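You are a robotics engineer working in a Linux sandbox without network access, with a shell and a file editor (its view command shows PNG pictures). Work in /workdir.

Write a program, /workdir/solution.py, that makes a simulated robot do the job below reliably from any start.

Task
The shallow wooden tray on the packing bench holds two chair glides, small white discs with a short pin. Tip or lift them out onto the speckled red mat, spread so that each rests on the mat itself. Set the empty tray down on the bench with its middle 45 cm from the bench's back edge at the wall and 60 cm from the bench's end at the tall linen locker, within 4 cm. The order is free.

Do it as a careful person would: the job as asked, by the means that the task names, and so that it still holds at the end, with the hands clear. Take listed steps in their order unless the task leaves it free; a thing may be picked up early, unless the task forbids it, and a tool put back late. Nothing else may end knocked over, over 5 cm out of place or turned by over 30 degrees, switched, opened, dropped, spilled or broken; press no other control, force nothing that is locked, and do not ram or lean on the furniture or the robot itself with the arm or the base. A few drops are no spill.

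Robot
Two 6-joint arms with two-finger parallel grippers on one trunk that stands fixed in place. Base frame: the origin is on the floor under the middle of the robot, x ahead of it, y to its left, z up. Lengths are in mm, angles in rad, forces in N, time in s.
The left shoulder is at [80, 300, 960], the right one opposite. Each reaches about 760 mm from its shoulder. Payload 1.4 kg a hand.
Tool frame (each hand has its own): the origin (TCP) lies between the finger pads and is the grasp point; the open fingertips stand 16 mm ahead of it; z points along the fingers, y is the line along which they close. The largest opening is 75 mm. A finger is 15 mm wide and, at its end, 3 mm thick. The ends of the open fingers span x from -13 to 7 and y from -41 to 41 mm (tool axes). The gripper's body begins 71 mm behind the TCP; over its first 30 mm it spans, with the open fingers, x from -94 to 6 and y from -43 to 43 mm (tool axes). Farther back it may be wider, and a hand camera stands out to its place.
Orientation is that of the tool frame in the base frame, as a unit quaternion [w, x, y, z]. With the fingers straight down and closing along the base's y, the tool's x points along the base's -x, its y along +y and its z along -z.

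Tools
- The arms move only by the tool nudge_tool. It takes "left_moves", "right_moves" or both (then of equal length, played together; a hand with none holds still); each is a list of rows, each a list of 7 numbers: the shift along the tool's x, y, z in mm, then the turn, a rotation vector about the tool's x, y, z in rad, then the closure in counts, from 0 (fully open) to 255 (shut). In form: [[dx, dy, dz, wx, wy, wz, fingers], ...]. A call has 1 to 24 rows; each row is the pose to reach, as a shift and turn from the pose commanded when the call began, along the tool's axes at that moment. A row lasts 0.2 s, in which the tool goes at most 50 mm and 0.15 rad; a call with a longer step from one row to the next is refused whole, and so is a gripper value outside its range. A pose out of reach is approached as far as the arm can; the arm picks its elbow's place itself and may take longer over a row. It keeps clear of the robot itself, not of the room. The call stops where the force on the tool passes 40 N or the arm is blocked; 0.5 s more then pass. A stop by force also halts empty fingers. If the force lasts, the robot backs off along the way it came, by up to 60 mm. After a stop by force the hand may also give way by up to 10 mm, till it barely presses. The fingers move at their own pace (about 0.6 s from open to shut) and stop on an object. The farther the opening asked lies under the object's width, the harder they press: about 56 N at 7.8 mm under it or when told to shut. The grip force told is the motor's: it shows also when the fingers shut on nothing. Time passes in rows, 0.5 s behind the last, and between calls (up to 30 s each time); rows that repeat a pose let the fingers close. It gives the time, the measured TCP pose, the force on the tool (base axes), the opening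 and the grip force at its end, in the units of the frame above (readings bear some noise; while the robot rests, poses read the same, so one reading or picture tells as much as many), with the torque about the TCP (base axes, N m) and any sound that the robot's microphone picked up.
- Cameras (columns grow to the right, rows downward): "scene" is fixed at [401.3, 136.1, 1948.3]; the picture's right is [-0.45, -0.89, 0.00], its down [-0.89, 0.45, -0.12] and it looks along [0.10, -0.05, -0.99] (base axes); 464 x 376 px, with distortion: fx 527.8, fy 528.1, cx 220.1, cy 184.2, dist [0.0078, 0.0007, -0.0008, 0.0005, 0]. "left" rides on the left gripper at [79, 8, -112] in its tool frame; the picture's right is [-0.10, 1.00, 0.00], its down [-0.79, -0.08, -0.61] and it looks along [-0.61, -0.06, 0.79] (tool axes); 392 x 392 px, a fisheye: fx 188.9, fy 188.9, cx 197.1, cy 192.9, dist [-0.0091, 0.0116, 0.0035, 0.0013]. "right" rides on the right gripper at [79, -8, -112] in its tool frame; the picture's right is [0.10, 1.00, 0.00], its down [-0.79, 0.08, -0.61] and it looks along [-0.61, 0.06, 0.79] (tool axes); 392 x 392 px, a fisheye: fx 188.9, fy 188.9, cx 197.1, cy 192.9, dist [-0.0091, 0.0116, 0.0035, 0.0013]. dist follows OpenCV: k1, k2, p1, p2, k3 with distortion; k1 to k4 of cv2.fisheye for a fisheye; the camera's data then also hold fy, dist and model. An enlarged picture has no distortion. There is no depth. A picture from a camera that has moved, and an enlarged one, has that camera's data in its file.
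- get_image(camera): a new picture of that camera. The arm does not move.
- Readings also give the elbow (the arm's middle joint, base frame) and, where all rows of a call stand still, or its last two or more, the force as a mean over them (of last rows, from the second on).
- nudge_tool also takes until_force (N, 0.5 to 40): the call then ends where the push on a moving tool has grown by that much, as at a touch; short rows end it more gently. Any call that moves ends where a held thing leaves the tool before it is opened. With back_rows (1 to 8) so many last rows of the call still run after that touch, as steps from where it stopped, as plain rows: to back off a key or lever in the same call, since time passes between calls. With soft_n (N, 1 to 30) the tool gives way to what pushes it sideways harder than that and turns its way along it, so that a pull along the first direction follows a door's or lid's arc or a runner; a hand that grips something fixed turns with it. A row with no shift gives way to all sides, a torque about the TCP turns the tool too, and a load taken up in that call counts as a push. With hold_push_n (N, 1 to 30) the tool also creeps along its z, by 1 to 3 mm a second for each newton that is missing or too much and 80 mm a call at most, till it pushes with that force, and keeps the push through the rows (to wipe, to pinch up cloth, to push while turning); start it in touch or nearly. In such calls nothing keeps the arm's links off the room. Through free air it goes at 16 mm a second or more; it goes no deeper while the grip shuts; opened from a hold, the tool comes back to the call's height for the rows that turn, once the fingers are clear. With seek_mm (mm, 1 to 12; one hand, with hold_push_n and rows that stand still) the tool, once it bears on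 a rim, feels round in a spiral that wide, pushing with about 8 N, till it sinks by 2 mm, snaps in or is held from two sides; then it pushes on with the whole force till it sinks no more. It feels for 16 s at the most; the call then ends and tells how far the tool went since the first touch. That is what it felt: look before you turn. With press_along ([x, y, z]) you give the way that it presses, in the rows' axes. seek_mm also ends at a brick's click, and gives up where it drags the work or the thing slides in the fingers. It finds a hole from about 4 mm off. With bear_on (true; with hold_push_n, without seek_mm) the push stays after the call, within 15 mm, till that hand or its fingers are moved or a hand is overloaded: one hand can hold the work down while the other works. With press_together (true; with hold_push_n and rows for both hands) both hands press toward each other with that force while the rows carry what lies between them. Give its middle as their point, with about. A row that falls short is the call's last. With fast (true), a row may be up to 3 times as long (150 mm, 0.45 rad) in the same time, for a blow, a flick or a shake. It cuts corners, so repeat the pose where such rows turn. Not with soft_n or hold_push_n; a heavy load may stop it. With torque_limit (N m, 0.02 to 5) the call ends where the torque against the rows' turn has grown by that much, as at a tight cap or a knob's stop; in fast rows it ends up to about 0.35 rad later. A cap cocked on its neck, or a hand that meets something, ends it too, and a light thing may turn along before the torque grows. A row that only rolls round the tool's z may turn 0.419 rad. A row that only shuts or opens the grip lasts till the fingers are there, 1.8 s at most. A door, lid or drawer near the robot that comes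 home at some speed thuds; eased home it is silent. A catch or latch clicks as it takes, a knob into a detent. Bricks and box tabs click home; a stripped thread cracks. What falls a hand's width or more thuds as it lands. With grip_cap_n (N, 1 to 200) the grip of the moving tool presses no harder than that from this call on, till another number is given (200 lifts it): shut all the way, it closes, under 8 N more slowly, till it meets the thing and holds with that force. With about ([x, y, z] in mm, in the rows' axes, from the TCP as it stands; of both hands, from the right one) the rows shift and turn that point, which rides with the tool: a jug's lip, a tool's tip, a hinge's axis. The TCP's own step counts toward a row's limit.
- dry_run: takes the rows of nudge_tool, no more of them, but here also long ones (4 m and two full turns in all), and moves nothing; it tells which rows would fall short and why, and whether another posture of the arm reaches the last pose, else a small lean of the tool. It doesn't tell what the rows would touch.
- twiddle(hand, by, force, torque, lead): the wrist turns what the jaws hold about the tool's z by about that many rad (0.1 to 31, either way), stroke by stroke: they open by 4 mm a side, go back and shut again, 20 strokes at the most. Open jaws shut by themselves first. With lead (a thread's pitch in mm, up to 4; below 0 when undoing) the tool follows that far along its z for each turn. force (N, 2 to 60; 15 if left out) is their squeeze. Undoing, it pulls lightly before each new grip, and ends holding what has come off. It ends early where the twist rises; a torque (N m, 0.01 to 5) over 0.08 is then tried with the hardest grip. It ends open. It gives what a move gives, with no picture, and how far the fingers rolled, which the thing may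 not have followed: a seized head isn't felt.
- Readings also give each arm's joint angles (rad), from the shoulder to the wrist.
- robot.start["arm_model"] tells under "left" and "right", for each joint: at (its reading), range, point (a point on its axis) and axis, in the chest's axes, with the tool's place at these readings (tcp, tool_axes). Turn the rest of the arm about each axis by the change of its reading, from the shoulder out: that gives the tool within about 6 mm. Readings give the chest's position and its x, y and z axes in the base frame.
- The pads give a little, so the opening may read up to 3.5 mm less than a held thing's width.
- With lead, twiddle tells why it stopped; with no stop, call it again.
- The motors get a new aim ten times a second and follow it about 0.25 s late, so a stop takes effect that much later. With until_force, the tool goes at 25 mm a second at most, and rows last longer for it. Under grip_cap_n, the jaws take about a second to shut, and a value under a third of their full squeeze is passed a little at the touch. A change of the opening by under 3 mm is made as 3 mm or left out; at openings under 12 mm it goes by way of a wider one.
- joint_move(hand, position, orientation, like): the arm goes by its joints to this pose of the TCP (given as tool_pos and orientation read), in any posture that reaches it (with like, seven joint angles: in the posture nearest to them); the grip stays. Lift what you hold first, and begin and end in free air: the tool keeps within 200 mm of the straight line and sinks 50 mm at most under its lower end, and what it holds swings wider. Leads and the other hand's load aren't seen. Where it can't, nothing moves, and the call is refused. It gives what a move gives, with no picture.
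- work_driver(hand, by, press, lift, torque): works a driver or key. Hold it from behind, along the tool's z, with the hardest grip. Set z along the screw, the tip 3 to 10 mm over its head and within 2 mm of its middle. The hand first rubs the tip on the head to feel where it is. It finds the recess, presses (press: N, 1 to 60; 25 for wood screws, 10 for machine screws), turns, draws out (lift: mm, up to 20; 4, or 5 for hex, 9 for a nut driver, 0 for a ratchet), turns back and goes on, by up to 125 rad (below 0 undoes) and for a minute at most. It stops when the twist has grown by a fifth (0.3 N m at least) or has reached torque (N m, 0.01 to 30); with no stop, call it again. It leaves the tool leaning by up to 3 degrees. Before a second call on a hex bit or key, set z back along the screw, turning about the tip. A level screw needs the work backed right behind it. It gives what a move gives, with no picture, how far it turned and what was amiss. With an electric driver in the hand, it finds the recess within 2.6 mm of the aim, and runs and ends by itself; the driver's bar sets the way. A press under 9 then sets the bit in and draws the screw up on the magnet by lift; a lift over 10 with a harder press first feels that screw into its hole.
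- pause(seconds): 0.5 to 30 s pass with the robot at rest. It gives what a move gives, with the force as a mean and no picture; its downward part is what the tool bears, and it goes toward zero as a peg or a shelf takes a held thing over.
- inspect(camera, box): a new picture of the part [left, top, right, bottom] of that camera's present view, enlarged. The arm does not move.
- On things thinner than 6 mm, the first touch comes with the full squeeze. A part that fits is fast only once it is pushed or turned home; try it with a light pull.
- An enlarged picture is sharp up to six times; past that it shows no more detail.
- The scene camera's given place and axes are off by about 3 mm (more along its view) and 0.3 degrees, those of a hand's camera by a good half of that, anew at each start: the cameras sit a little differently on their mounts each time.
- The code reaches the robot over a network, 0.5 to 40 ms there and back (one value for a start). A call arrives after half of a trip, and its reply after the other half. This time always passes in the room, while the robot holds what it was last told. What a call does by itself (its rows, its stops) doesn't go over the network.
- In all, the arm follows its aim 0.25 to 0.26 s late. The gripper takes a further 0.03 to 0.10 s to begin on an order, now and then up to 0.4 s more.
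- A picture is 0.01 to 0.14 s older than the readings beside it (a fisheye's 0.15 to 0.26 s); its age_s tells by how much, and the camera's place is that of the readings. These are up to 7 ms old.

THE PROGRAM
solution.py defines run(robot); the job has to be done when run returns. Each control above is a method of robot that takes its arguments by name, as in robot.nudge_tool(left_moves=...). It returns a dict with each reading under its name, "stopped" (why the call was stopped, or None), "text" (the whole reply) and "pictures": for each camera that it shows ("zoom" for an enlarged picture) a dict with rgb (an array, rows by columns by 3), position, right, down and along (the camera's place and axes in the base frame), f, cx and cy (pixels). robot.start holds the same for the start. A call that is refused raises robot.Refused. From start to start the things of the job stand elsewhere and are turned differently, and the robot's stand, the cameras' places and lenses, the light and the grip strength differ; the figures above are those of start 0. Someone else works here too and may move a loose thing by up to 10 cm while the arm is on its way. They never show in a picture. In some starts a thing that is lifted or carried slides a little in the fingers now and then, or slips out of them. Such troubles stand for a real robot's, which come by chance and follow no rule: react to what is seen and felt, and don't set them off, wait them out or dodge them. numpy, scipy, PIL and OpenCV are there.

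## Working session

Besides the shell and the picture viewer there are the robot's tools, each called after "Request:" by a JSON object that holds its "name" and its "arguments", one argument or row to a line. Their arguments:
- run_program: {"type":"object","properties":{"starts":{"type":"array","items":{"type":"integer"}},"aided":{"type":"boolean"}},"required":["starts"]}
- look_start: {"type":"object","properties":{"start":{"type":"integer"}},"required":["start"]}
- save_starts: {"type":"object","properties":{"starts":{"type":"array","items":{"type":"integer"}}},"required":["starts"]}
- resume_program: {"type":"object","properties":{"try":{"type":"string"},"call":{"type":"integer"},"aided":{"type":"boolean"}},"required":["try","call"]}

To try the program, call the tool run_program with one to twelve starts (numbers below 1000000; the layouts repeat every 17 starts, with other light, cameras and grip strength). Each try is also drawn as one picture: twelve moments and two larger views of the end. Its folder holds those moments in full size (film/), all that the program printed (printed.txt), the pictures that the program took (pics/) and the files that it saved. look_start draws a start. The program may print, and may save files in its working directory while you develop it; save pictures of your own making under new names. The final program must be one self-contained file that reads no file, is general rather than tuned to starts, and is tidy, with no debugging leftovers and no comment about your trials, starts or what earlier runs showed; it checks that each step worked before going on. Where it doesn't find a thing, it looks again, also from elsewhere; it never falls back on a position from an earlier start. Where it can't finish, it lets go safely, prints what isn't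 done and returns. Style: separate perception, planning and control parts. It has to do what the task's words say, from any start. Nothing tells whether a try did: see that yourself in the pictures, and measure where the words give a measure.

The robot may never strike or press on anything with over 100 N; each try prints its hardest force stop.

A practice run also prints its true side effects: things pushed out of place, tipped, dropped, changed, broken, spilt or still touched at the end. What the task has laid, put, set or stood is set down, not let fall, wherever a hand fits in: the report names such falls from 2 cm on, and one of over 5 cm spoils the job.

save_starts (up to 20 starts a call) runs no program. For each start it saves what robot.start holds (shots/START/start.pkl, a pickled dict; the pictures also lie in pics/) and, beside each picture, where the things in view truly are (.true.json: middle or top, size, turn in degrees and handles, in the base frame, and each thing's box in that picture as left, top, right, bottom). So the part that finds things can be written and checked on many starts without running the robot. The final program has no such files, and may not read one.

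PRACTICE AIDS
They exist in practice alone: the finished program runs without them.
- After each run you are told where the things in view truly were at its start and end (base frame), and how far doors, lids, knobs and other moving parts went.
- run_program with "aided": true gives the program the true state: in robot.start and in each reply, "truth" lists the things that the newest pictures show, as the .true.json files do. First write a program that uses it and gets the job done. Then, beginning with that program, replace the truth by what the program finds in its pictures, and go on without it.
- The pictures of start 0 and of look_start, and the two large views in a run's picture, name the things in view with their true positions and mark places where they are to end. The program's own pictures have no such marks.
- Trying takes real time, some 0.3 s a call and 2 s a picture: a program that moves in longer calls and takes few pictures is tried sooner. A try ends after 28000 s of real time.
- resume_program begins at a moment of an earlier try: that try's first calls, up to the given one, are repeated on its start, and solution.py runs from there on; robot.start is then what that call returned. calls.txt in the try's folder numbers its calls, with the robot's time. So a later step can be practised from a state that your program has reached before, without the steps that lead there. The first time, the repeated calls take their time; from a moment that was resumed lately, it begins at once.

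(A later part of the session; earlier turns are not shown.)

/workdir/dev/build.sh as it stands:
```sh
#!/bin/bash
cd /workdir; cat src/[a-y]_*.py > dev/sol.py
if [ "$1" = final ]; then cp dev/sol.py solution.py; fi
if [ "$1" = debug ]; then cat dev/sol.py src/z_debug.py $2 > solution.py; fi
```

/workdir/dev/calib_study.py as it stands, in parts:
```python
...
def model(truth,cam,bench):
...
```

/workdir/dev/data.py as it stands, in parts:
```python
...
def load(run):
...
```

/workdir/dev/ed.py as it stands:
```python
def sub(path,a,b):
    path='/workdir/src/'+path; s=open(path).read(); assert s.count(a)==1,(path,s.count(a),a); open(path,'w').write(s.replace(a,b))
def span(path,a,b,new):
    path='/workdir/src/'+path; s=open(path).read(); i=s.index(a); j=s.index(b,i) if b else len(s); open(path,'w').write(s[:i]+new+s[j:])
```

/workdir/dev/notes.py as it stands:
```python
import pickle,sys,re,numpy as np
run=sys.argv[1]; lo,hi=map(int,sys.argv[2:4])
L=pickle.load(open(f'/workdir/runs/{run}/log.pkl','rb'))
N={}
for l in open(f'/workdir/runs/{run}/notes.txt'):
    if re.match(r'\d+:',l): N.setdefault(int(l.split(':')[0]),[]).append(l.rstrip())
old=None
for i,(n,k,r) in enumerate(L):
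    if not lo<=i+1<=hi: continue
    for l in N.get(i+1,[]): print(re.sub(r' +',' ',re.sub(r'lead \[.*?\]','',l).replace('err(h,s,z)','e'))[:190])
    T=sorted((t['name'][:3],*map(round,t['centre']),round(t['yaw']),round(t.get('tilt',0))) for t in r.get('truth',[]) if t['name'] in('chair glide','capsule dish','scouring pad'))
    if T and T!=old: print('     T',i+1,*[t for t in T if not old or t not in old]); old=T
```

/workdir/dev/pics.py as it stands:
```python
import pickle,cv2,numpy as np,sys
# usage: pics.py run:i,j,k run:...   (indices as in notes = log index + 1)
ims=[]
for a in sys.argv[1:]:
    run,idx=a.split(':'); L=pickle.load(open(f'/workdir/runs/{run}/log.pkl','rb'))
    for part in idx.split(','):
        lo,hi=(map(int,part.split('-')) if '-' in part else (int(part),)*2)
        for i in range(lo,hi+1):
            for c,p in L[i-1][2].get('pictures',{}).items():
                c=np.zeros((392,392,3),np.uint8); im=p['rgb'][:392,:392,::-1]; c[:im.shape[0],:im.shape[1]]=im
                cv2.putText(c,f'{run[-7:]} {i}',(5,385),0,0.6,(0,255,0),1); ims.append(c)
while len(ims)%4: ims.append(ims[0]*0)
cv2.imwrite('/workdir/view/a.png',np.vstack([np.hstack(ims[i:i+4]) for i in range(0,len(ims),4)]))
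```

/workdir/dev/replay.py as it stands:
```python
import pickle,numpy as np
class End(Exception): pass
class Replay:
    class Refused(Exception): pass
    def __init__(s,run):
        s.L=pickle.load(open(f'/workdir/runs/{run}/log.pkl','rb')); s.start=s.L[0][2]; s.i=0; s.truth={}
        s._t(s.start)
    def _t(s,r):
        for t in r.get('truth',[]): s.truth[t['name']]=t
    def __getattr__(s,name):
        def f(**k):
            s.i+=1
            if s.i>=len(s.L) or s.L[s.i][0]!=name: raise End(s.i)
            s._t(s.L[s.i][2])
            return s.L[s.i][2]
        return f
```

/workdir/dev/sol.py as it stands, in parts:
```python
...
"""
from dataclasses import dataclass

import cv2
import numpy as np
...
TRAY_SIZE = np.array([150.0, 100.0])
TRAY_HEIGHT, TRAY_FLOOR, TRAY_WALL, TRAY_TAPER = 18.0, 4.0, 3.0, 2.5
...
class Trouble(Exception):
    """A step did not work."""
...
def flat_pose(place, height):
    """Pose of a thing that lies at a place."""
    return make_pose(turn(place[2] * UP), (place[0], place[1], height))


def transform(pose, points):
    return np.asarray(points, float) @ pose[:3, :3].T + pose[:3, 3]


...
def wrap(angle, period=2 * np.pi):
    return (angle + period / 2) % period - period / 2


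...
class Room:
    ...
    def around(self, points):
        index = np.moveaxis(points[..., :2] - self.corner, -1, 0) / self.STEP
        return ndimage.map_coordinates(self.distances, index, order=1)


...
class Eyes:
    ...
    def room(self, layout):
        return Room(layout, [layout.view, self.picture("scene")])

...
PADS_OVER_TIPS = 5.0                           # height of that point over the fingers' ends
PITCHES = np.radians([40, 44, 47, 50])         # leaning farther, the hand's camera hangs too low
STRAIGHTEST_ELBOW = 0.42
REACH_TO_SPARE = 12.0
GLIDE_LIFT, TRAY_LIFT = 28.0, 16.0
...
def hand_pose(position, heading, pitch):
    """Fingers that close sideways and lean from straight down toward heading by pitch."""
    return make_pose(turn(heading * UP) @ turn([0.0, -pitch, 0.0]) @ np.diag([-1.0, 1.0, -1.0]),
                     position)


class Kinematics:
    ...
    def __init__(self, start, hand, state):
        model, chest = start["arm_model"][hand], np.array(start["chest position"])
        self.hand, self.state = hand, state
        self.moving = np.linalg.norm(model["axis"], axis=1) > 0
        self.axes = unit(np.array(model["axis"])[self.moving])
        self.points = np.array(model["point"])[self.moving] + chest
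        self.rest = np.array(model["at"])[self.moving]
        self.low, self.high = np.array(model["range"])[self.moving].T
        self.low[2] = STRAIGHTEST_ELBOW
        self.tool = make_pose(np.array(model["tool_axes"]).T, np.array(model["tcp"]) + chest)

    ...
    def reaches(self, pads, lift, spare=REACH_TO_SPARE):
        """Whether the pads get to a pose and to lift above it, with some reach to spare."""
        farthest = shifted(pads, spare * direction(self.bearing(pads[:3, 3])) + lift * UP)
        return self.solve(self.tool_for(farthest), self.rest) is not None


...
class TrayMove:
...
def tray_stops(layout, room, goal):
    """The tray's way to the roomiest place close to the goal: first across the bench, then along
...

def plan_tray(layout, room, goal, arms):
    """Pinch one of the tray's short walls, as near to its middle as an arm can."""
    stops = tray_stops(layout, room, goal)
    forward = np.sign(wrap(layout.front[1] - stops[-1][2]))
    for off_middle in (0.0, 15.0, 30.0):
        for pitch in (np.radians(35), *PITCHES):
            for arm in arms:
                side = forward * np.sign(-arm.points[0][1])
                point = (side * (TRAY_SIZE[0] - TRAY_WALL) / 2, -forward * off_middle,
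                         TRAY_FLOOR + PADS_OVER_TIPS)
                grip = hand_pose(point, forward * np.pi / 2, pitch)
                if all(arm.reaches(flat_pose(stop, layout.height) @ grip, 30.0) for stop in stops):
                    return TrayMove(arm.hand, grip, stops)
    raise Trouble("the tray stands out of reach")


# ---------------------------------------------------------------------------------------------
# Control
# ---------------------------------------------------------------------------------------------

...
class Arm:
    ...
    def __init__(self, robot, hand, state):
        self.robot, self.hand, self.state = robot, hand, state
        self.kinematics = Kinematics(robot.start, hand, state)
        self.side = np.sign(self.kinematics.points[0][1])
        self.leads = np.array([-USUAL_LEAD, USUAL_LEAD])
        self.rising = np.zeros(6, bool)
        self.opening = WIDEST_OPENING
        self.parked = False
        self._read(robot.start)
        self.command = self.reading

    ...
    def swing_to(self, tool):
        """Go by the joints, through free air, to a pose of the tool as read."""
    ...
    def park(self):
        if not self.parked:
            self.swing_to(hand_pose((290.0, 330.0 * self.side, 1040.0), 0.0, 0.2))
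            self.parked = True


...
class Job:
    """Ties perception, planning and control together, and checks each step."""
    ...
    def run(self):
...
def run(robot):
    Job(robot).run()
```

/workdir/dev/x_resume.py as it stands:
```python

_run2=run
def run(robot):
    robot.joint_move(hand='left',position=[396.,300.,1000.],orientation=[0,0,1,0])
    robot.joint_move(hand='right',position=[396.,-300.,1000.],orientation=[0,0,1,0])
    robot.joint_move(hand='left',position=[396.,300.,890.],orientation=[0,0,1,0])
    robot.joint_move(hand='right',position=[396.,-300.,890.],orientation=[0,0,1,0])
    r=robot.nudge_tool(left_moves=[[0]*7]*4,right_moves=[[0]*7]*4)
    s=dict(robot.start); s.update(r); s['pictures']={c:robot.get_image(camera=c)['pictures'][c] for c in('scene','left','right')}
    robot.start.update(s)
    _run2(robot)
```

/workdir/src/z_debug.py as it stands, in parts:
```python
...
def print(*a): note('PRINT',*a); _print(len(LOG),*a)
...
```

```bash
cd /workdir/dev; python notes.py 029_start516 71 82 | cut -c1-170; python - <<'E'
import pickle
L=pickle.load(open('/workdir/runs/029_start516/log.pkl','rb'))
for i in range(72,80):
    r=L[i][2]
    if 'left_wrist_force' in r: print(i+1,L[i][0],r['left_tool_pos'],r['left_wrist_force'])
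T={}
for n,k,r in L:
    for t in r.get('truth',[]): T[t['name']]=t
print(T['bag sealer'])
E
python pics.py 029_start516:71-76
```

```text
71: PLAN tray left [-73.5 -0. 9. ] 35 [653.5 218.5 -1.6] [585.5 218.8 -1.6] [585.8 274.4 -1.6]
     T 71 ('cap', 657, 218, 869, 90, 0) ('cha', 609, -32, 876, 69, 0) ('cha', 620, 8, 876, 78, 0) ('sco', 659, -6, 864, -179, 0)
72: move l [629.8 292.3 949.8] e [ 1. -0.4 0.5] w 35.7 J3 0.80
73: move l [654.8 292. 904.8] e [ 1.7 -1.3 2.6] w 35.7 J3 0.69
74: shift 2.5
75: move l [653.3 292. 866.8] e [ 4.3 -6.7 15.3] T w 35.3 J3 0.90
75: touch above 12.3
     T 76 ('cap', 655, 217, 869, 90, 0)
77: opening 0.0 -> 2.4 grip 23.2
78: move l [652.2 293.5 892.4] e [-1.8 0.6 1.3] w 2.4 J3 0.84
     T 78 ('cap', 653, 218, 886, 90, 1)
79: move l [583.2 293.8 892.4] e [-2.8 0.5 -2.4] w 2.4 J3 1.42
     T 79 ('cap', 584, 220, 882, 90, 1)
80: move l [583.4 349.4 892.4] e [2. 1.3 1.1] w 2.4 J3 1.42
     T 80 ('cap', 590, 274, 886, 91, 1)
81: move l [581.9 349.3 873.4] e [-0. 1.7 1.1] T w 2.4 J3 1.47
     T 81 ('cap', 586, 274, 869, 91, 0)
82: move l [580.4 349.1 870.4] e [ 2.9 -0.5 4.1] T w 2.4 J3 1.47
82: touch above -1.9
     T 82 ('cap', 587, 274, 869, 91, 0)
73 nudge_tool [657.8, 288.3, 914.7] [-11.7, 0.9, -1.6]
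75 nudge_tool [658.6, 283.0, 889.5] [6.5, -1.2, 2.4]
76 nudge_tool [653.5, 291.2, 883.8] [-4.8, -0.1, -0.2]
77 nudge_tool [653.5, 291.2, 883.8] [-5.7, -0.5, 0.7]
78 nudge_tool [651.8, 291.8, 901.1] [-3.3, -0.4, -3.0]
79 nudge_tool [581.9, 292.0, 897.4] [10.8, 1.6, -0.5]
80 nudge_tool [586.6, 348.5, 900.9] [-0.1, -1.3, 0.7]
{'name': 'bag sealer', 'centre': [773.0, 420.0, 902.0], 'size': [300.0, 225.0, 85.0], 'yaw': -90.0, 'tilt': 0, 'foot_top_z': [860.0, 945.0]}
```

View /workdir/view/a.png

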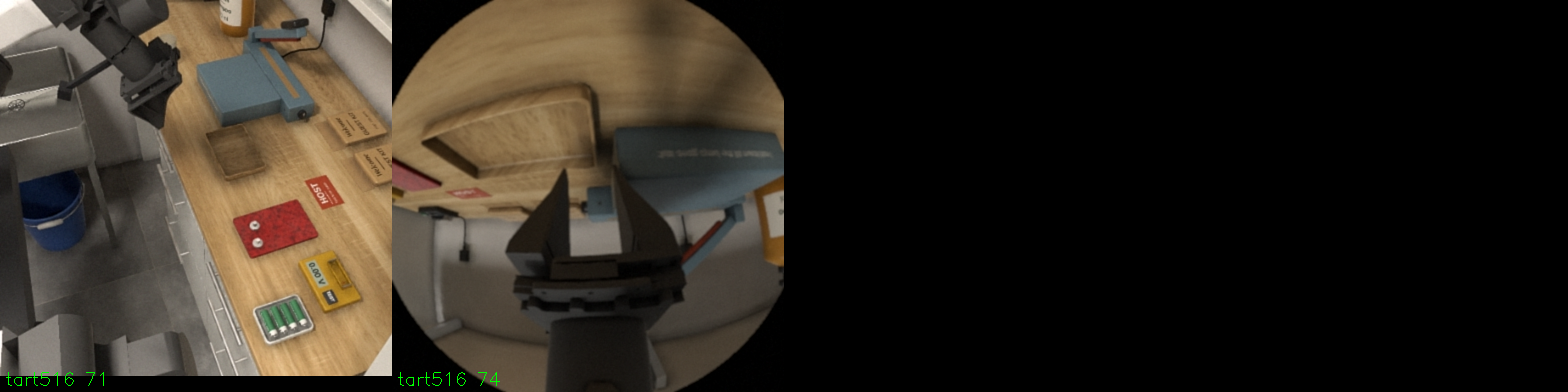

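```bash
cd /workdir/dev; cat > /tmp/x.py <<'E'
from ed import *
span('e_plan.py','def plan_tray(',None,'''def plan_tray(layout, room, goal, arms):
    """Pinch one of the tray's short walls where the outer finger has room: if possible the wall
    on the arm's own side, near its middle."""
    stops = tray_stops(layout, room, goal)
    poses = [flat_pose(stop, layout.height) for stop in stops]
    forward = np.sign(wrap(layout.front[1] - stops[-1][2]))
    options = []
    for arm, own_side, off_middle, pitch in product(arms, (1, -1), (0, 15, 30), TRAY_PITCHES):
        side = -forward * own_side * arm.side
        point = np.array([side * (TRAY_SIZE[0] - TRAY_WALL) / 2, -forward * off_middle,
                          TRAY_FLOOR + PADS_OVER_TIPS])
        clearance = room.around(transform(poses[0], [point + (side * FINGER_BULK, 0, 0)]))[0]
        quality = min(clearance, 25.0) + own_side - 0.2 * off_middle - 6.0 * pitch
        options.append((quality, arm, hand_pose(point, forward * np.pi / 2, pitch)))
    for _, arm, grip in sorted(options, key=lambda option: -option[0]):
        if all(arm.reaches(pose @ grip, 30.0) for pose in poses):
            return TrayMove(arm.hand, grip, stops)
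    raise Trouble("the tray stands out of reach")
''')
sub('e_plan.py','''STRAIGHTEST_ELBOW = 0.42
''','''TRAY_PITCHES = (np.radians(35), *PITCHES)
FINGER_BULK = 30.0                             # from the pads' middle to an open finger's back
STRAIGHTEST_ELBOW = 0.42
''')
sub('e_plan.py','''        self.rest = np.array(model["at"])[self.moving]
''','''        self.side = np.sign(self.points[0][1])
        self.rest = np.array(model["at"])[self.moving]
''')
sub('f_control.py','''        self.side = np.sign(self.kinematics.points[0][1])
''','')
sub('f_control.py','''            self.swing_to(hand_pose((290.0, 330.0 * self.side, 1040.0), 0.0, 0.2))''','''            self.swing_to(hand_pose((290.0, 330.0 * self.kinematics.side, 1040.0), 0.0, 0.2))''')
sub('a_head.py','''from dataclasses import dataclass
''','''from dataclasses import dataclass
from itertools import product
''')
E
PYTHONPATH=$PYTHONPATH:. python /tmp/x.py; ./build.sh debug; cat > t_grip.py <<'E'
import sys,glob,sol
from sol import *
from replay import *
from multiprocessing import Pool
def go(run):
    R=Replay(run); out=[]; sol.print=lambda *a:None
    pt=sol.plan_tray
    def hook(layout,room,goal,arms):
        m=pt(layout,room,goal,arms); P=flat_pose(layout.tray,layout.height)
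        c=room.around(transform(P,[[-103.5,0,0],[103.5,0,0]]))
        g=(P@m.grip)[:3,3]-P[:3,3]
        out.append('%s %s p%.0f room %s'%(m.hand[0],g[:2].round().astype(int).tolist(),np.degrees(np.arccos(-m.grip[2,2])),c.round().astype(int).tolist())); return m
    sol.plan_tray=hook
    try: Job(R).run()
    except End as e: out.append('END %s'%e)
    sol.plan_tray=pt
    return '%s L%d %s'%(run,int(run.split('start')[1])%17,' | '.join(out))
with Pool(2) as p:
    for l in p.imap(go,[d.split('/')[-1] for d in sorted(glob.glob('/workdir/runs/02[689]*'))]): print(l)
E
time python t_grip.py
```

```text
026_start55 L4 l [1, 73] p44 room [134, 0]
026_start61 L10 l [1, 73] p40 room [127, 25]
026_start67 L16 l [0, 74] p35 room [121, 25]
026_start72 L4 l [1, 73] p44 room [132, 0]
026_start73 L5 l [0, 74] p35 room [127, 48]
026_start78 L10 l [1, 73] p40 room [127, 25]
026_start89 L4 l [0, 74] p40 room [131, 0]
026_start95 L10 l [3, 73] p40 room [127, 32]
028_start55 L4 l [0, 74] p44 room [133, 0]
029_start510 L0 l [0, 74] p35 room [100, 43]
029_start511 L1 l [0, 74] p35 room [102, 48]
029_start512 L2 l [0, 74] p35 room [132, 37]
029_start513 L3 l [0, 74] p35 room [105, 24]
029_start516 L6 l [0, 74] p35 room [47, 22] | l [-1, -73] p40 room [7, 72]
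029_start517 L7 l [0, 74] p35 room [88, 31]
029_start518 L8 l [0, 74] p35 room [123, 21]
029_start522 L12 l [-1, 73] p35 room [38, 3]
real	2m1.954s
user	3m54.617s
sys	0m1.896s
```

```bash
cd /workdir/dev; sed -i 's/^def run(robot):$/def run(robot):\n    robot.nudge_tool(left_moves=[[-25,0,-30,0,0,0,130],[-45,0,-60,0,0,0,130],[-60,0,-90,0,0,0,130]])/' x_resume.py; head -6 x_resume.py; ./build.sh debug dev/x_resume.py
```

```text
_run2=run
def run(robot):
    robot.nudge_tool(left_moves=[[-25,0,-30,0,0,0,130],[-45,0,-60,0,0,0,130],[-60,0,-90,0,0,0,130]])
    robot.joint_move(hand='left',position=[396.,300.,1000.],orientation=[0,0,1,0])
    robot.joint_move(hand='right',position=[396.,-300.,1000.],orientation=[0,0,1,0])
```

Request:
{"name": "resume_program", "arguments": {
  "try": "029_start516",
  "call": 65,
  "aided": true
}}

```text
start 516: the program ran to its end; ended at 150 s after 50 calls; force stops 0; side effects: none; picture: runs/030_start516/film.png
truly, at the start (base frame, mm): chair glide middle [650.0, 197.0, 871.0], turned 90.0 degrees; scouring pad middle [659.0, -6.0, 865.0], turned -179.0 degrees; chair glide middle [650.0, 137.0, 871.0], turned 90.0 degrees; capsule dish middle [650.0, 167.0, 869.0], turned 90.0 degrees; packing bench top [620.0, 150.0, 860.0], turned -90.0 degrees; rechargeable battery middle [563.0, -193.0, 871.0], turned -90.0 degrees; rechargeable battery middle [582.0, -193.0, 871.0], turned -90.0 degrees; battery tray middle [590.0, -193.0, 867.0], turned -90.0 degrees; rechargeable battery middle [601.0, -193.0, 871.0], turned -90.0 degrees; rechargeable battery middle [620.0, -193.0, 871.0], turned -90.0 degrees; battery test key middle [685.0, -188.0, 880.0], slid to -0.0 (shut 0.0, open 2.0); battery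 tester middle [703.0, -153.0, 874.0], turned -90.0 degrees; soap drawer middle [705.0, -90.0, 727.0], slid to -0.0 (shut 0.0, open 330.0); linen locker door middle [618.0, -660.0, 955.0], turned to 0.0 degrees (shut 0.0, open 88.0)
truly, at the end (base frame, mm): chair glide middle [609.0, -32.0, 876.0], turned 69.0 degrees; scouring pad middle [659.0, -6.0, 864.0], turned -179.0 degrees; chair glide middle [620.0, 8.0, 876.0], turned 78.0 degrees; capsule dish middle [589.0, 273.0, 869.0], turned 90.0 degrees; packing bench top [620.0, 150.0, 860.0], turned -90.0 degrees; rechargeable battery middle [563.0, -193.0, 871.0], turned -90.0 degrees; rechargeable battery middle [582.0, -193.0, 871.0], turned -90.0 degrees; battery tray middle [590.0, -193.0, 867.0], turned -90.0 degrees; rechargeable battery middle [601.0, -193.0, 871.0], turned -90.0 degrees; rechargeable battery middle [620.0, -193.0, 871.0], turned -90.0 degrees; refill beaker middle [610.0, 600.0, 900.0], turned -90.0 degrees
truly, parts that move: battery test key slides from 0 (shut) to 2 (open) mm: -0 at the start, -0 to -0 on the way, -0 at the end; soap drawer slides from 0 (shut) to 330 (open) mm: -0 at the start, -0 to -0 on the way, -0 at the end; linen locker door turns from 0 (shut) to 88 (open) degrees: 0 at the start, 0 to 0 on the way, 0 at the end; seal time dial turns from 0 (shut) to 200 (open) degrees: 0 at the start, 0 to 0 on the way, 0 at the end; tablet drawer slides from 0 (shut) to 330 (open) mm: 0 at the start, 0 to 0 on the way, 0 at the end; charge key slides from 0 (shut) to 2 (open) mm: -0 at the start, -0 to -0 on the way, -0 at the end; sealer arm turns from -32 (shut) to 0 (open) degrees: -32 at the start, -32 to -32 on the way, -32 at the end
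42 Done.
```

```bash
cd /workdir/dev; python result.py 030 | cut -c1-170; python notes.py 030_start516 19 60 | cut -c1-150 | grep -v look
```

```text
030_start516 L6 Tl40 | tray [-11.  -7.] yaw 90 gl 25/876 35/876 | touch 8.8 -0.4 | w 2.4 | shift 6.9 | calls 42
     T 19 ('cap', 657, 218, 869, 90, 0) ('cha', 609, -32, 876, 69, 0) ('cha', 620, 8, 876, 78, 0) ('sco', 659, -6, 864, -179, 0)
22: PLAN tray left [73.5 -0. 9. ] 40 [654.5 218.5 -1.6] [585.6 218.7 -1.6] [585.8 273.4 -1.6]
23: move l [629. 151.3 949.7] e [-0.3 -0.5 0.6] w 36.0 J3 0.82
24: move l [653.2 145. 904.7] e [-0.1 -0.9 -0.9] w 36.0 J3 0.72
25: shift 6.9
26: move l [651.8 145.4 866.7] e [ 3.9 1. 11.8] T w 36.0 J3 0.90
26: touch above 8.8
     T 27 ('cap', 657, 217, 869, 89, 0)
28: opening 0.0 -> 2.4 grip 28.6
29: move l [655.9 146.2 894.4] e [-1.1 0.5 -3.6] w 2.4 J3 0.88
     T 29 ('cap', 656, 217, 880, 89, 0)
30: move l [588. 146.5 894.4] e [-1.2 -0.1 -1.1] w 2.4 J3 1.40
     T 30 ('cap', 587, 219, 884, 90, 0)
31: move l [588.2 201.2 894.4] e [-0.5 -0.3 0.6] w 2.4 J3 1.50
     T 31 ('cap', 588, 270, 885, 90, 1)
32: move l [586.7 201.5 875.4] e [0.7 1.7 1.5] T w 2.4 J3 1.55
     T 32 ('cap', 588, 273, 869, 91, 0)
33: move l [585.2 201.8 872.4] e [3. 1.1 5.6] T w 2.4 J3 1.57
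33: touch above -0.4
     T 33 ('cap', 589, 273, 870, 90, 1)
     T 34 ('cap', 589, 273, 869, 90, 0)
35: opening 15.0 -> 15.4 grip 0.1
36: move l [583.5 203.2 905.7] e [2.8 1.4 4.3] w 15.4 J3 1.53
37: move l [537.3 213.1 970.7] e [2.1 0.8 2.9] w 15.4 J3 1.62
42: PRINT Done.
```

```bash
cd /workdir/dev; ./build.sh final; cd ..; python -c "import ast;ast.parse(open('solution.py').read())"; wc -l solution.py; awk 'length>100' solution.py; grep -nE "open\(|pickle|truth|note\(" solution.py; md5sum solution.py; cp solution.py dev/final_v1.py
```

```text
1443 solution.py
f986a49f28ec1c0b4677b8258ac40cc4  solution.py
```

Request:
{"name": "run_program", "arguments": {
  "starts": [3001,3002,3003,3004,3005,3006,3007,3008,3009]
}}

```text
start 3001: the program ran to its end; ended at 138 s after 99 calls; force stops 0; side effects: none; picture: runs/031_start3001/film.png
truly, at the start (base frame, mm): chair glide middle [600.0, 188.0, 871.0], turned 90.0 degrees; scouring pad middle [562.0, -7.0, 865.0], turned -18.0 degrees; chair glide middle [600.0, 128.0, 871.0], turned 90.0 degrees; capsule dish middle [600.0, 158.0, 869.0], turned 90.0 degrees; packing bench top [570.0, 150.0, 860.0], turned -90.0 degrees; rechargeable battery middle [513.0, -202.0, 871.0], turned -90.0 degrees; rechargeable battery middle [532.0, -202.0, 871.0], turned -90.0 degrees; battery tray middle [540.0, -202.0, 867.0], turned -90.0 degrees; rechargeable battery middle [551.0, -202.0, 871.0], turned -90.0 degrees; rechargeable battery middle [570.0, -202.0, 871.0], turned -90.0 degrees; battery test key middle [635.0, -197.0, 880.0], slid to -0.0 (shut 0.0, open 2.0); battery tester middle [653.0, -162.0, 874.0], turned -90.0 degrees; tablet drawer middle [655.0, 370.0, 727.0], slid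 to 0.0 (shut 0.0, open 330.0); tester contact spring middle [672.0, -138.0, 884.0], slid to -0.0 (shut 0.0, open 4.0); refill beaker middle [560.0, 600.0, 900.0], turned -90.0 degrees; bag sealer middle [722.0, 420.0, 902.0], turned -90.0 degrees
truly, at the end (base frame, mm): chair glide middle [560.0, -21.0, 876.0], turned 69.0 degrees; scouring pad middle [562.0, -7.0, 864.0], turned -18.0 degrees; chair glide middle [528.0, 21.0, 876.0], turned 59.0 degrees; capsule dish middle [556.0, 271.0, 869.0], turned 91.0 degrees; packing bench top [570.0, 150.0, 860.0], turned -90.0 degrees; rechargeable battery middle [513.0, -202.0, 871.0], turned -90.0 degrees; rechargeable battery middle [532.0, -202.0, 871.0], turned -90.0 degrees; battery tray middle [540.0, -202.0, 867.0], turned -90.0 degrees; rechargeable battery middle [551.0, -202.0, 871.0], turned -90.0 degrees; rechargeable battery middle [570.0, -202.0, 871.0], turned -90.0 degrees; battery test key middle [635.0, -197.0, 880.0], slid to -0.0 (shut 0.0, open 2.0); refill beaker middle [560.0, 600.0, 900.0], turned -90.0 degrees; battery tester middle [653.0, -162.0, 874.0], turned -90.0 degrees; linen locker door middle [568.0, -660.0, 955.0], turned to 0.0 degrees (shut 0.0, open 88.0)
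truly, parts that move: battery test key slides from 0 (shut) to 2 (open) mm: -0 at the start, -0 to -0 on the way, -0 at the end; tablet drawer slides from 0 (shut) to 330 (open) mm: 0 at the start, 0 to 0 on the way, 0 at the end; tester contact spring slides from 0 (shut) to 4 (open) mm: -0 at the start, -0 to -0 on the way, -0 at the end; soap drawer slides from 0 (shut) to 330 (open) mm: -0 at the start, -0 to -0 on the way, -0 at the end; linen locker door turns from 0 (shut) to 88 (open) degrees: 0 at the start, 0 to 0 on the way, 0 at the end; charge key slides from 0 (shut) to 2 (open) mm: -0 at the start, -0 to -0 on the way, -0 at the end; seal time dial turns from 0 (shut) to 200 (open) degrees: 0 at the start, 0 to 0 on the way, 0 at the end; sealer arm turns from -32 (shut) to 0 (open) degrees: -32 at the start, -32 to -32 on the way, -32 at the end
Trouble: the glide is no longer under the fingers
Done.

start 3002: the program ran to its end; ended at 156 s after 110 calls; force stops 0; side effects: none; picture: runs/031_start3002/film.png
truly, at the start (base frame, mm): chair glide middle [650.0, 117.0, 871.0], turned 90.0 degrees; scouring pad middle [662.0, -95.0, 865.0], turned 173.0 degrees; chair glide middle [650.0, 57.0, 871.0], turned 90.0 degrees; capsule dish middle [650.0, 87.0, 869.0], turned 90.0 degrees; packing bench top [620.0, 150.0, 860.0], turned -90.0 degrees; rechargeable battery middle [563.0, -273.0, 871.0], turned -90.0 degrees; rechargeable battery middle [582.0, -273.0, 871.0], turned -90.0 degrees; battery tray middle [590.0, -273.0, 867.0], turned -90.0 degrees; rechargeable battery middle [601.0, -273.0, 871.0], turned -90.0 degrees; rechargeable battery middle [620.0, -273.0, 871.0], turned -90.0 degrees; battery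 test key middle [685.0, -268.0, 880.0], slid to -0.0 (shut 0.0, open 2.0); battery tester middle [703.0, -233.0, 874.0], turned -90.0 degrees; tablet drawer middle [705.0, 370.0, 727.0], slid to 0.0 (shut 0.0, open 330.0); refill beaker middle [610.0, 600.0, 900.0], turned -90.0 degrees; bag sealer middle [772.0, 420.0, 902.0], turned -90.0 degrees; soap drawer middle [705.0, -90.0, 727.0], slid to -0.0 (shut 0.0, open 330.0)
truly, at the end (base frame, mm): chair glide middle [656.0, -108.0, 876.0], turned 63.0 degrees; scouring pad middle [662.0, -95.0, 864.0], turned 173.0 degrees; chair glide middle [620.0, -70.0, 876.0], turned 79.0 degrees; capsule dish middle [603.0, 266.0, 869.0], turned 89.0 degrees; packing bench top [620.0, 150.0, 860.0], turned -90.0 degrees; rechargeable battery middle [563.0, -273.0, 871.0], turned -90.0 degrees; rechargeable battery middle [582.0, -273.0, 871.0], turned -90.0 degrees; battery tray middle [590.0, -273.0, 867.0], turned -90.0 degrees; rechargeable battery middle [601.0, -273.0, 871.0], turned -90.0 degrees; rechargeable battery middle [620.0, -273.0, 871.0], turned -90.0 degrees; battery test key middle [685.0, -268.0, 880.0], slid to -0.0 (shut 0.0, open 2.0); refill beaker middle [610.0, 600.0, 900.0], turned -90.0 degrees
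truly, parts that move: battery test key slides from 0 (shut) to 2 (open) mm: -0 at the start, -0 to -0 on the way, -0 at the end; tablet drawer slides from 0 (shut) to 330 (open) mm: 0 at the start, 0 to 0 on the way, 0 at the end; soap drawer slides from 0 (shut) to 330 (open) mm: -0 at the start, -0 to -0 on the way, -0 at the end; linen locker door turns from 0 (shut) to 88 (open) degrees: 0 at the start, 0 to 0 on the way, 0 at the end; seal time dial turns from 0 (shut) to 200 (open) degrees: 0 at the start, 0 to 0 on the way, 0 at the end; charge key slides from 0 (shut) to 2 (open) mm: -0 at the start, -0 to -0 on the way, -0 at the end; sealer arm turns from -32 (shut) to 0 (open) degrees: -32 at the start, -32 to -32 on the way, -32 at the end; refill drawer slides from 0 (shut) to 330 (open) mm: 0 at the start, 0 to 0 on the way, 0 at the end
Done.

start 3003: the program ran to its end; ended at 143 s after 100 calls; force stops 0; side effects: none; picture: runs/031_start3003/film.png
truly, at the start (base frame, mm): chair glide middle [600.0, 153.0, 871.0], turned 90.0 degrees; scouring pad middle [616.0, -45.0, 865.0], turned -29.0 degrees; chair glide middle [600.0, 93.0, 871.0], turned 90.0 degrees; capsule dish middle [600.0, 123.0, 869.0], turned 90.0 degrees; packing bench top [570.0, 100.0, 860.0], turned -90.0 degrees; rechargeable battery middle [513.0, -237.0, 871.0], turned -90.0 degrees; rechargeable battery middle [532.0, -237.0, 871.0], turned -90.0 degrees; battery tray middle [540.0, -237.0, 867.0], turned -90.0 degrees; rechargeable battery middle [551.0, -237.0, 871.0], turned -90.0 degrees; rechargeable battery middle [570.0, -237.0, 871.0], turned -90.0 degrees; battery test key middle [635.0, -232.0, 880.0], slid to -0.0 (shut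 0.0, open 2.0); battery tester middle [653.0, -197.0, 874.0], turned -90.0 degrees; soap drawer middle [655.0, -140.0, 727.0], slid to -0.0 (shut 0.0, open 330.0); refill beaker middle [560.0, 550.0, 900.0], turned -90.0 degrees; charge key middle [828.0, -252.0, 880.0], slid to -0.0 (shut 0.0, open 2.0); linen locker door middle [568.0, -710.0, 955.0], turned to 0.0 degrees (shut 0.0, open 88.0)
truly, at the end (base frame, mm): chair glide middle [613.0, -63.0, 876.0], turned 69.0 degrees; scouring pad middle [616.0, -45.0, 864.0], turned -29.0 degrees; chair glide middle [590.0, -13.0, 876.0], turned 80.0 degrees; capsule dish middle [539.0, 229.0, 869.0], turned 90.0 degrees; packing bench top [570.0, 100.0, 860.0], turned -90.0 degrees; rechargeable battery middle [513.0, -237.0, 871.0], turned -90.0 degrees; rechargeable battery middle [532.0, -237.0, 871.0], turned -90.0 degrees; battery tray middle [540.0, -237.0, 867.0], turned -90.0 degrees; rechargeable battery middle [551.0, -237.0, 871.0], turned -90.0 degrees; rechargeable battery middle [570.0, -237.0, 871.0], turned -90.0 degrees; refill beaker middle [560.0, 550.0, 900.0], turned -90.0 degrees; battery test key middle [635.0, -232.0, 880.0], slid to -0.0 (shut 0.0, open 2.0); battery tester middle [653.0, -197.0, 874.0], turned -90.0 degrees
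truly, parts that move: battery test key slides from 0 (shut) to 2 (open) mm: -0 at the start, -0 to -0 on the way, -0 at the end; soap drawer slides from 0 (shut) to 330 (open) mm: -0 at the start, -0 to -0 on the way, -0 at the end; charge key slides from 0 (shut) to 2 (open) mm: -0 at the start, -0 to -0 on the way, -0 at the end; linen locker door turns from 0 (shut) to 88 (open) degrees: 0 at the start, 0 to 0 on the way, 0 at the end; seal time dial turns from 0 (shut) to 200 (open) degrees: 0 at the start, 0 to 0 on the way, 0 at the end; sealer arm turns from -32 (shut) to 0 (open) degrees: -32 at the start, -32 to -32 on the way, -32 at the end; tablet drawer slides from 0 (shut) to 330 (open) mm: 0 at the start, 0 to 0 on the way, 0 at the end
Trouble: the left arm was stopped: stopped in row 8 (left hand): the held thing left the tool; the commanded pose is now the measured one
Done.

start 3004: the program ran to its end; ended at 118 s after 85 calls; force stops 0; side effects: none; picture: runs/031_start3004/film.png
truly, at the start (base frame, mm): chair glide middle [650.0, 206.0, 871.0], turned 90.0 degrees; scouring pad middle [661.0, 21.0, 865.0], turned -178.0 degrees; chair glide middle [650.0, 146.0, 871.0], turned 90.0 degrees; capsule dish middle [650.0, 176.0, 869.0], turned 90.0 degrees; packing bench top [620.0, 150.0, 860.0], turned -90.0 degrees; rechargeable battery middle [563.0, -184.0, 871.0], turned -90.0 degrees; rechargeable battery middle [582.0, -184.0, 871.0], turned -90.0 degrees; battery tray middle [590.0, -184.0, 867.0], turned -90.0 degrees; rechargeable battery middle [601.0, -184.0, 871.0], turned -90.0 degrees; rechargeable battery middle [620.0, -184.0, 871.0], turned -90.0 degrees; battery test key middle [685.0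, -179.0, 880.0], slid to -0.0 (shut 0.0, open 2.0); battery tester middle [703.0, -144.0, 874.0], turned -90.0 degrees; tablet drawer middle [705.0, 370.0, 727.0], slid to 0.0 (shut 0.0, open 330.0); refill beaker middle [610.0, 600.0, 900.0], turned -90.0 degrees; bag sealer middle [772.0, 420.0, 902.0], turned -90.0 degrees; soap drawer middle [705.0, -90.0, 727.0], slid to -0.0 (shut 0.0, open 330.0)
truly, at the end (base frame, mm): chair glide middle [678.0, 38.0, 876.0], turned 75.0 degrees; scouring pad middle [661.0, 21.0, 864.0], turned -178.0 degrees; chair glide middle [621.0, 35.0, 876.0], turned 78.0 degrees; capsule dish middle [588.0, 276.0, 869.0], turned 90.0 degrees; packing bench top [620.0, 150.0, 860.0], turned -90.0 degrees; rechargeable battery middle [563.0, -184.0, 871.0], turned -90.0 degrees; rechargeable battery middle [582.0, -184.0, 871.0], turned -90.0 degrees; battery tray middle [590.0, -184.0, 867.0], turned -90.0 degrees; rechargeable battery middle [601.0, -184.0, 871.0], turned -90.0 degrees; rechargeable battery middle [620.0, -184.0, 871.0], turned -90.0 degrees; refill beaker middle [610.0, 600.0, 900.0], turned -90.0 degrees
truly, parts that move: battery test key slides from 0 (shut) to 2 (open) mm: -0 at the start, -0 to -0 on the way, -0 at the end; tablet drawer slides from 0 (shut) to 330 (open) mm: 0 at the start, 0 to 0 on the way, 0 at the end; soap drawer slides from 0 (shut) to 330 (open) mm: -0 at the start, -0 to -0 on the way, -0 at the end; linen locker door turns from 0 (shut) to 88 (open) degrees: 0 at the start, 0 to 0 on the way, 0 at the end; seal time dial turns from 0 (shut) to 200 (open) degrees: 0 at the start, 0 to 0 on the way, 0 at the end; sealer arm turns from -32 (shut) to 0 (open) degrees: -32 at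 the start, -32 to -32 on the way, -32 at the end
Done.

start 3005: the program ran to its end; ended at 118 s after 84 calls; force stops 0; side effects: none; picture: runs/031_start3005/film.png
truly, at the start (base frame, mm): chair glide middle [600.0, 185.0, 871.0], turned 90.0 degrees; scouring pad middle [595.0, -28.0, 865.0], turned 5.0 degrees; chair glide middle [600.0, 125.0, 871.0], turned 90.0 degrees; capsule dish middle [600.0, 155.0, 869.0], turned 90.0 degrees; packing bench top [570.0, 150.0, 860.0], turned -90.0 degrees; rechargeable battery middle [513.0, -205.0, 871.0], turned -90.0 degrees; rechargeable battery middle [532.0, -205.0, 871.0], turned -90.0 degrees; battery tray middle [540.0, -205.0, 867.0], turned -90.0 degrees; rechargeable battery middle [551.0, -205.0, 871.0], turned -90.0 degrees; rechargeable battery middle [570.0, -205.0, 871.0], turned -90.0 degrees; battery test key middle [635.0, -200.0, 880.0], slid to -0.0 (shut 0.0, open 2.0); battery tester middle [653.0, -165.0, 874.0], turned -90.0 degrees; tablet drawer middle [655.0, 370.0, 727.0], slid to 0.0 (shut 0.0, open 330.0); refill beaker middle [560.0, 600.0, 900.0], turned -90.0 degrees; bag sealer middle [722.0, 420.0, 902.0], turned -90.0 degrees; soap drawer middle [655.0, -90.0, 727.0], slid to -0.0 (shut 0.0, open 330.0)
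truly, at the end (base frame, mm): chair glide middle [595.0, -18.0, 876.0], turned 71.0 degrees; scouring pad middle [595.0, -28.0, 864.0], turned 5.0 degrees; chair glide middle [550.0, -18.0, 876.0], turned 73.0 degrees; capsule dish middle [537.0, 281.0, 869.0], turned 90.0 degrees; packing bench top [570.0, 150.0, 860.0], turned -90.0 degrees; rechargeable battery middle [513.0, -205.0, 871.0], turned -90.0 degrees; rechargeable battery middle [532.0, -205.0, 871.0], turned -90.0 degrees; battery tray middle [540.0, -205.0, 867.0], turned -90.0 degrees; rechargeable battery middle [551.0, -205.0, 871.0], turned -90.0 degrees; rechargeable battery middle [570.0, -205.0, 871.0], turned -90.0 degrees; battery test key middle [635.0, -200.0, 880.0], slid to -0.0 (shut 0.0, open 2.0); refill beaker middle [560.0, 600.0, 900.0], turned -90.0 degrees; battery tester middle [653.0, -165.0, 874.0], turned -90.0 degrees; linen locker door middle [568.0, -660.0, 955.0], turned to 0.0 degrees (shut 0.0, open 88.0)
truly, parts that move: battery test key slides from 0 (shut) to 2 (open) mm: -0 at the start, -0 to -0 on the way, -0 at the end; tablet drawer slides from 0 (shut) to 330 (open) mm: 0 at the start, 0 to 0 on the way, 0 at the end; soap drawer slides from 0 (shut) to 330 (open) mm: -0 at the start, -0 to -0 on the way, -0 at the end; linen locker door turns from 0 (shut) to 88 (open) degrees: 0 at the start, 0 to 0 on the way, 0 at the end; charge key slides from 0 (shut) to 2 (open) mm: -0 at the start, -0 to -0 on the way, -0 at the end; seal time dial turns from 0 (shut) to 200 (open) degrees: 0 at the start, 0 to 0 on the way, 0 at the end; sealer arm turns from -32 (shut) to 0 (open) degrees: -32 at the start, -32 to -32 on the way, -32 at the end
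Done.

start 3006: the program ran to its end; ended at 116 s after 82 calls; force stops 0; side effects: none; picture: runs/031_start3006/film.png
truly, at the start (base frame, mm): chair glide middle [600.0, 247.0, 871.0], turned 90.0 degrees; scouring pad middle [572.0, 39.0, 865.0], turned -22.0 degrees; chair glide middle [600.0, 187.0, 871.0], turned 90.0 degrees; capsule dish middle [600.0, 217.0, 869.0], turned 90.0 degrees; packing bench top [570.0, 200.0, 860.0], turned -90.0 degrees; rechargeable battery middle [513.0, -143.0, 871.0], turned -90.0 degrees; rechargeable battery middle [532.0, -143.0, 871.0], turned -90.0 degrees; battery tray middle [540.0, -143.0, 867.0], turned -90.0 degrees; rechargeable battery middle [551.0, -143.0, 871.0], turned -90.0 degrees; rechargeable battery middle [570.0, -143.0, 871.0], turned -90.0 degrees; battery test key middle [635.0, -138.0, 880.0], slid to -0.0 (shut 0.0, open 2.0); battery tester middle [653.0, -103.0, 874.0], turned -90.0 degrees; linen locker door middle [568.0, -610.0, 955.0], turned to 0.0 degrees (shut 0.0, open 88.0); soap drawer middle [655.0, -40.0, 727.0], slid to -0.0 (shut 0.0, open 330.0)
truly, at the end (base frame, mm): chair glide middle [567.0, 27.0, 876.0], turned 67.0 degrees; scouring pad middle [572.0, 39.0, 864.0], turned -22.0 degrees; chair glide middle [538.0, 68.0, 876.0], turned 75.0 degrees; capsule dish middle [550.0, 330.0, 869.0], turned 91.0 degrees; packing bench top [570.0, 200.0, 860.0], turned -90.0 degrees; rechargeable battery middle [513.0, -143.0, 871.0], turned -90.0 degrees; rechargeable battery middle [532.0, -143.0, 871.0], turned -90.0 degrees; battery tray middle [540.0, -143.0, 867.0], turned -90.0 degrees; rechargeable battery middle [551.0, -143.0, 871.0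], turned -90.0 degrees; rechargeable battery middle [570.0, -143.0, 871.0], turned -90.0 degrees; linen locker door middle [568.0, -610.0, 955.0], turned to 0.0 degrees (shut 0.0, open 88.0); battery test key middle [635.0, -138.0, 880.0], slid to -0.0 (shut 0.0, open 2.0); refill beaker middle [560.0, 650.0, 900.0], turned -90.0 degrees
truly, parts that move: battery test key slides from 0 (shut) to 2 (open) mm: -0 at the start, -0 to -0 on the way, -0 at the end; linen locker door turns from 0 (shut) to 88 (open) degrees: 0 at the start, 0 to 0 on the way, 0 at the end; soap drawer slides from 0 (shut) to 330 (open) mm: -0 at the start, -0 to -0 on the way, -0 at the end; charge key slides from 0 (shut) to 2 (open) mm: -0 at the start, -0 to -0 on the way, -0 at the end; seal time dial turns from 0 (shut) to 200 (open) degrees: 0 at the start, 0 to 0 on the way, 0 at the end; tablet drawer slides from 0 (shut) to 330 (open) mm: 0 at the start, 0 to 0 on the way, 0 at the end; sealer arm turns from -32 (shut) to 0 (open) degrees: -32 at the start, -32 to -32 on the way, -32 at the end
Done.

start 3007: the program ran to its end; ended at 115 s after 83 calls; force stops 0; side effects: none; picture: runs/031_start3007/film.png
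truly, at the start (base frame, mm): chair glide middle [600.0, 247.0, 871.0], turned 90.0 degrees; scouring pad middle [595.0, 40.0, 865.0], turned 176.0 degrees; chair glide middle [600.0, 187.0, 871.0], turned 90.0 degrees; capsule dish middle [600.0, 217.0, 869.0], turned 90.0 degrees; packing bench top [570.0, 200.0, 860.0], turned -90.0 degrees; rechargeable battery middle [513.0, -143.0, 871.0], turned -90.0 degrees; rechargeable battery middle [532.0, -143.0, 871.0], turned -90.0 degrees; battery tray middle [540.0, -143.0, 867.0], turned -90.0 degrees; rechargeable battery middle [551.0, -143.0, 871.0], turned -90.0 degrees; rechargeable battery middle [570.0, -143.0, 871.0], turned -90.0 degrees; battery test key middle [635.0, -138.0, 880.0], slid to -0.0 (shut 0.0, open 2.0); tablet drawer middle [655.0, 420.0, 727.0], slid to 0.0 (shut 0.0, open 330.0); battery tester middle [653.0, -103.0, 874.0], turned -90.0 degrees; linen locker door middle [568.0, -610.0, 955.0], turned to 0.0 degrees (shut 0.0, open 88.0); bag sealer middle [722.0, 470.0, 902.0], turned -90.0 degrees; refill beaker middle [560.0, 650.0, 900.0], turned -90.0 degrees
truly, at the end (base frame, mm): chair glide middle [613.0, 52.0, 876.0], turned 71.0 degrees; scouring pad middle [595.0, 40.0, 864.0], turned 176.0 degrees; chair glide middle [555.0, 54.0, 876.0], turned 75.0 degrees; capsule dish middle [549.0, 320.0, 869.0], turned 90.0 degrees; packing bench top [570.0, 200.0, 860.0], turned -90.0 degrees; rechargeable battery middle [513.0, -143.0, 871.0], turned -90.0 degrees; rechargeable battery middle [532.0, -143.0, 871.0], turned -90.0 degrees; battery tray middle [540.0, -143.0, 867.0], turned -90.0 degrees; rechargeable battery middle [551.0, -143.0, 871.0], turned -90.0 degrees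; rechargeable battery middle [570.0, -143.0, 871.0], turned -90.0 degrees; linen locker door middle [568.0, -610.0, 955.0], turned to 0.0 degrees (shut 0.0, open 88.0); battery test key middle [635.0, -138.0, 880.0], slid to -0.0 (shut 0.0, open 2.0); refill beaker middle [560.0, 650.0, 900.0], turned -90.0 degrees
truly, parts that move: battery test key slides from 0 (shut) to 2 (open) mm: -0 at the start, -0 to -0 on the way, -0 at the end; tablet drawer slides from 0 (shut) to 330 (open) mm: 0 at the start, 0 to 0 on the way, 0 at the end; linen locker door turns from 0 (shut) to 88 (open) degrees: 0 at the start, 0 to 0 on the way, 0 at the end; soap drawer slides from 0 (shut) to 330 (open) mm: -0 at the start, -0 to -0 on the way, -0 at the end; seal time dial turns from 0 (shut) to 200 (open) degrees: 0 at the start, 0 to 0 on the way, 0 at the end; sealer arm turns from -32 (shut) to 0 (open) degrees: -32 at the start, -32 to -32 on the way, -32 at the end
Done.

start 3008: the program ran to its end; ended at 146 s after 103 calls; force stops 0; side effects: none; picture: runs/031_start3008/film.png
truly, at the start (base frame, mm): chair glide middle [600.0, 70.0, 871.0], turned 90.0 degrees; scouring pad middle [610.0, -134.0, 865.0], turned -177.0 degrees; chair glide middle [600.0, 10.0, 871.0], turned 90.0 degrees; capsule dish middle [600.0, 40.0, 869.0], turned 90.0 degrees; packing bench top [570.0, 100.0, 860.0], turned -90.0 degrees; rechargeable battery middle [513.0, -320.0, 871.0], turned -90.0 degrees; rechargeable battery middle [532.0, -320.0, 871.0], turned -90.0 degrees; battery tray middle [540.0, -320.0, 867.0], turned -90.0 degrees; rechargeable battery middle [551.0, -320.0, 871.0], turned -90.0 degrees; rechargeable battery middle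 [570.0, -320.0, 871.0], turned -90.0 degrees; battery test key middle [635.0, -315.0, 880.0], slid to -0.0 (shut 0.0, open 2.0); battery tester middle [653.0, -280.0, 874.0], turned -90.0 degrees; refill beaker middle [560.0, 550.0, 900.0], turned -90.0 degrees; tablet drawer middle [655.0, 320.0, 727.0], slid to 0.0 (shut 0.0, open 330.0); soap drawer middle [655.0, -140.0, 727.0], slid to -0.0 (shut 0.0, open 330.0); bag sealer middle [722.0, 370.0, 902.0], turned -90.0 degrees
truly, at the end (base frame, mm): chair glide middle [617.0, -149.0, 876.0], turned 72.0 degrees; scouring pad middle [610.0, -134.0, 864.0], turned -177.0 degrees; chair glide middle [571.0, -149.0, 876.0], turned 77.0 degrees; capsule dish middle [543.0, 223.0, 869.0], turned 91.0 degrees; packing bench top [570.0, 100.0, 860.0], turned -90.0 degrees; rechargeable battery middle [513.0, -320.0, 871.0], turned -90.0 degrees; rechargeable battery middle [532.0, -320.0, 871.0], turned -90.0 degrees; battery tray middle [540.0, -320.0, 867.0], turned -90.0 degrees; rechargeable battery middle [551.0, -320.0, 871.0], turned -90.0 degrees; rechargeable battery middle [570.0, -320.0, 871.0], turned -90.0 degrees; refill beaker middle [560.0, 550.0, 900.0], turned -90.0 degrees; battery test key middle [635.0, -315.0, 880.0], slid to -0.0 (shut 0.0, open 2.0); battery tester middle [653.0, -280.0, 874.0], turned -90.0 degrees
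truly, parts that move: battery test key slides from 0 (shut) to 2 (open) mm: -0 at the start, -0 to -0 on the way, -0 at the end; tablet drawer slides from 0 (shut) to 330 (open) mm: 0 at the start, 0 to 0 on the way, 0 at the end; soap drawer slides from 0 (shut) to 330 (open) mm: -0 at the start, -0 to -0 on the way, -0 at the end; charge key slides from 0 (shut) to 2 (open) mm: -0 at the start, -0 to -0 on the way, -0 at the end; seal time dial turns from 0 (shut) to 200 (open) degrees: 0 at the start, 0 to 0 on the way, 0 at the end; sealer arm turns from -32 (shut) to 0 (open) degrees: -32 at the start, -32 to -32 on the way, -32 at the end
Done.

start 3009: the program ran to its end; ended at 132 s after 92 calls; force stops 0; side effects: none; picture: runs/031_start3009/film.png
truly, at the start (base frame, mm): chair glide middle [578.0, 100.0, 871.0], turned 90.0 degrees; scouring pad middle [542.0, -118.0, 865.0], turned 172.0 degrees; chair glide middle [578.0, 40.0, 871.0], turned 90.0 degrees; capsule dish middle [578.0, 70.0, 869.0], turned 90.0 degrees; packing bench top [570.0, 100.0, 860.0], turned -90.0 degrees; rechargeable battery middle [491.0, -290.0, 871.0], turned -90.0 degrees; rechargeable battery middle [510.0, -290.0, 871.0], turned -90.0 degrees; battery tray middle [518.0, -290.0, 867.0], turned -90.0 degrees; rechargeable battery middle [529.0, -290.0, 871.0], turned -90.0 degrees; rechargeable battery middle [548.0, -290.0, 871.0], turned -90.0 degrees; battery test key middle [613.0, -285.0, 880.0], slid to -0.0 (shut 0.0, open 2.0); battery tester middle [631.0, -250.0, 874.0], turned -90.0 degrees; refill beaker middle [560.0, 550.0, 900.0], turned -90.0 degrees; tablet drawer middle [655.0, 320.0, 727.0], slid to 0.0 (shut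 0.0, open 330.0); soap drawer middle [655.0, -140.0, 727.0], slid to -0.0 (shut 0.0, open 330.0); bag sealer middle [722.0, 370.0, 902.0], turned -90.0 degrees
truly, at the end (base frame, mm): chair glide middle [562.0, -112.0, 876.0], turned 73.0 degrees; scouring pad middle [542.0, -118.0, 864.0], turned 172.0 degrees; chair glide middle [512.0, -101.0, 876.0], turned 75.0 degrees; capsule dish middle [544.0, 230.0, 869.0], turned 90.0 degrees; packing bench top [570.0, 100.0, 860.0], turned -90.0 degrees; rechargeable battery middle [491.0, -290.0, 871.0], turned -90.0 degrees; rechargeable battery middle [510.0, -290.0, 871.0], turned -90.0 degrees; battery tray middle [518.0, -290.0, 867.0], turned -90.0 degrees; rechargeable battery middle [529.0, -290.0, 871.0], turned -90.0 degrees; rechargeable battery middle [548.0, -290.0, 871.0], turned -90.0 degrees; battery test key middle [613.0, -285.0, 880.0], slid to -0.0 (shut 0.0, open 2.0); refill beaker middle [560.0, 550.0, 900.0], turned -90.0 degrees; battery tester middle [631.0, -250.0, 874.0], turned -90.0 degrees
truly, parts that move: battery test key slides from 0 (shut) to 2 (open) mm: -0 at the start, -0 to -0 on the way, -0 at the end; tablet drawer slides from 0 (shut) to 330 (open) mm: 0 at the start, 0 to 0 on the way, 0 at the end; soap drawer slides from 0 (shut) to 330 (open) mm: -0 at the start, -0 to -0 on the way, -0 at the end; charge key slides from 0 (shut) to 2 (open) mm: -0 at the start, -0 to -0 on the way, -0 at the end; seal time dial turns from 0 (shut) to 200 (open) degrees: 0 at the start, 0 to 0 on the way, 0 at the end; sealer arm turns from -32 (shut) to 0 (open) degrees: -32 at the start, -32 to -32 on the way, -32 at the end
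Trouble: the tray is no longer where it was
Done.
```

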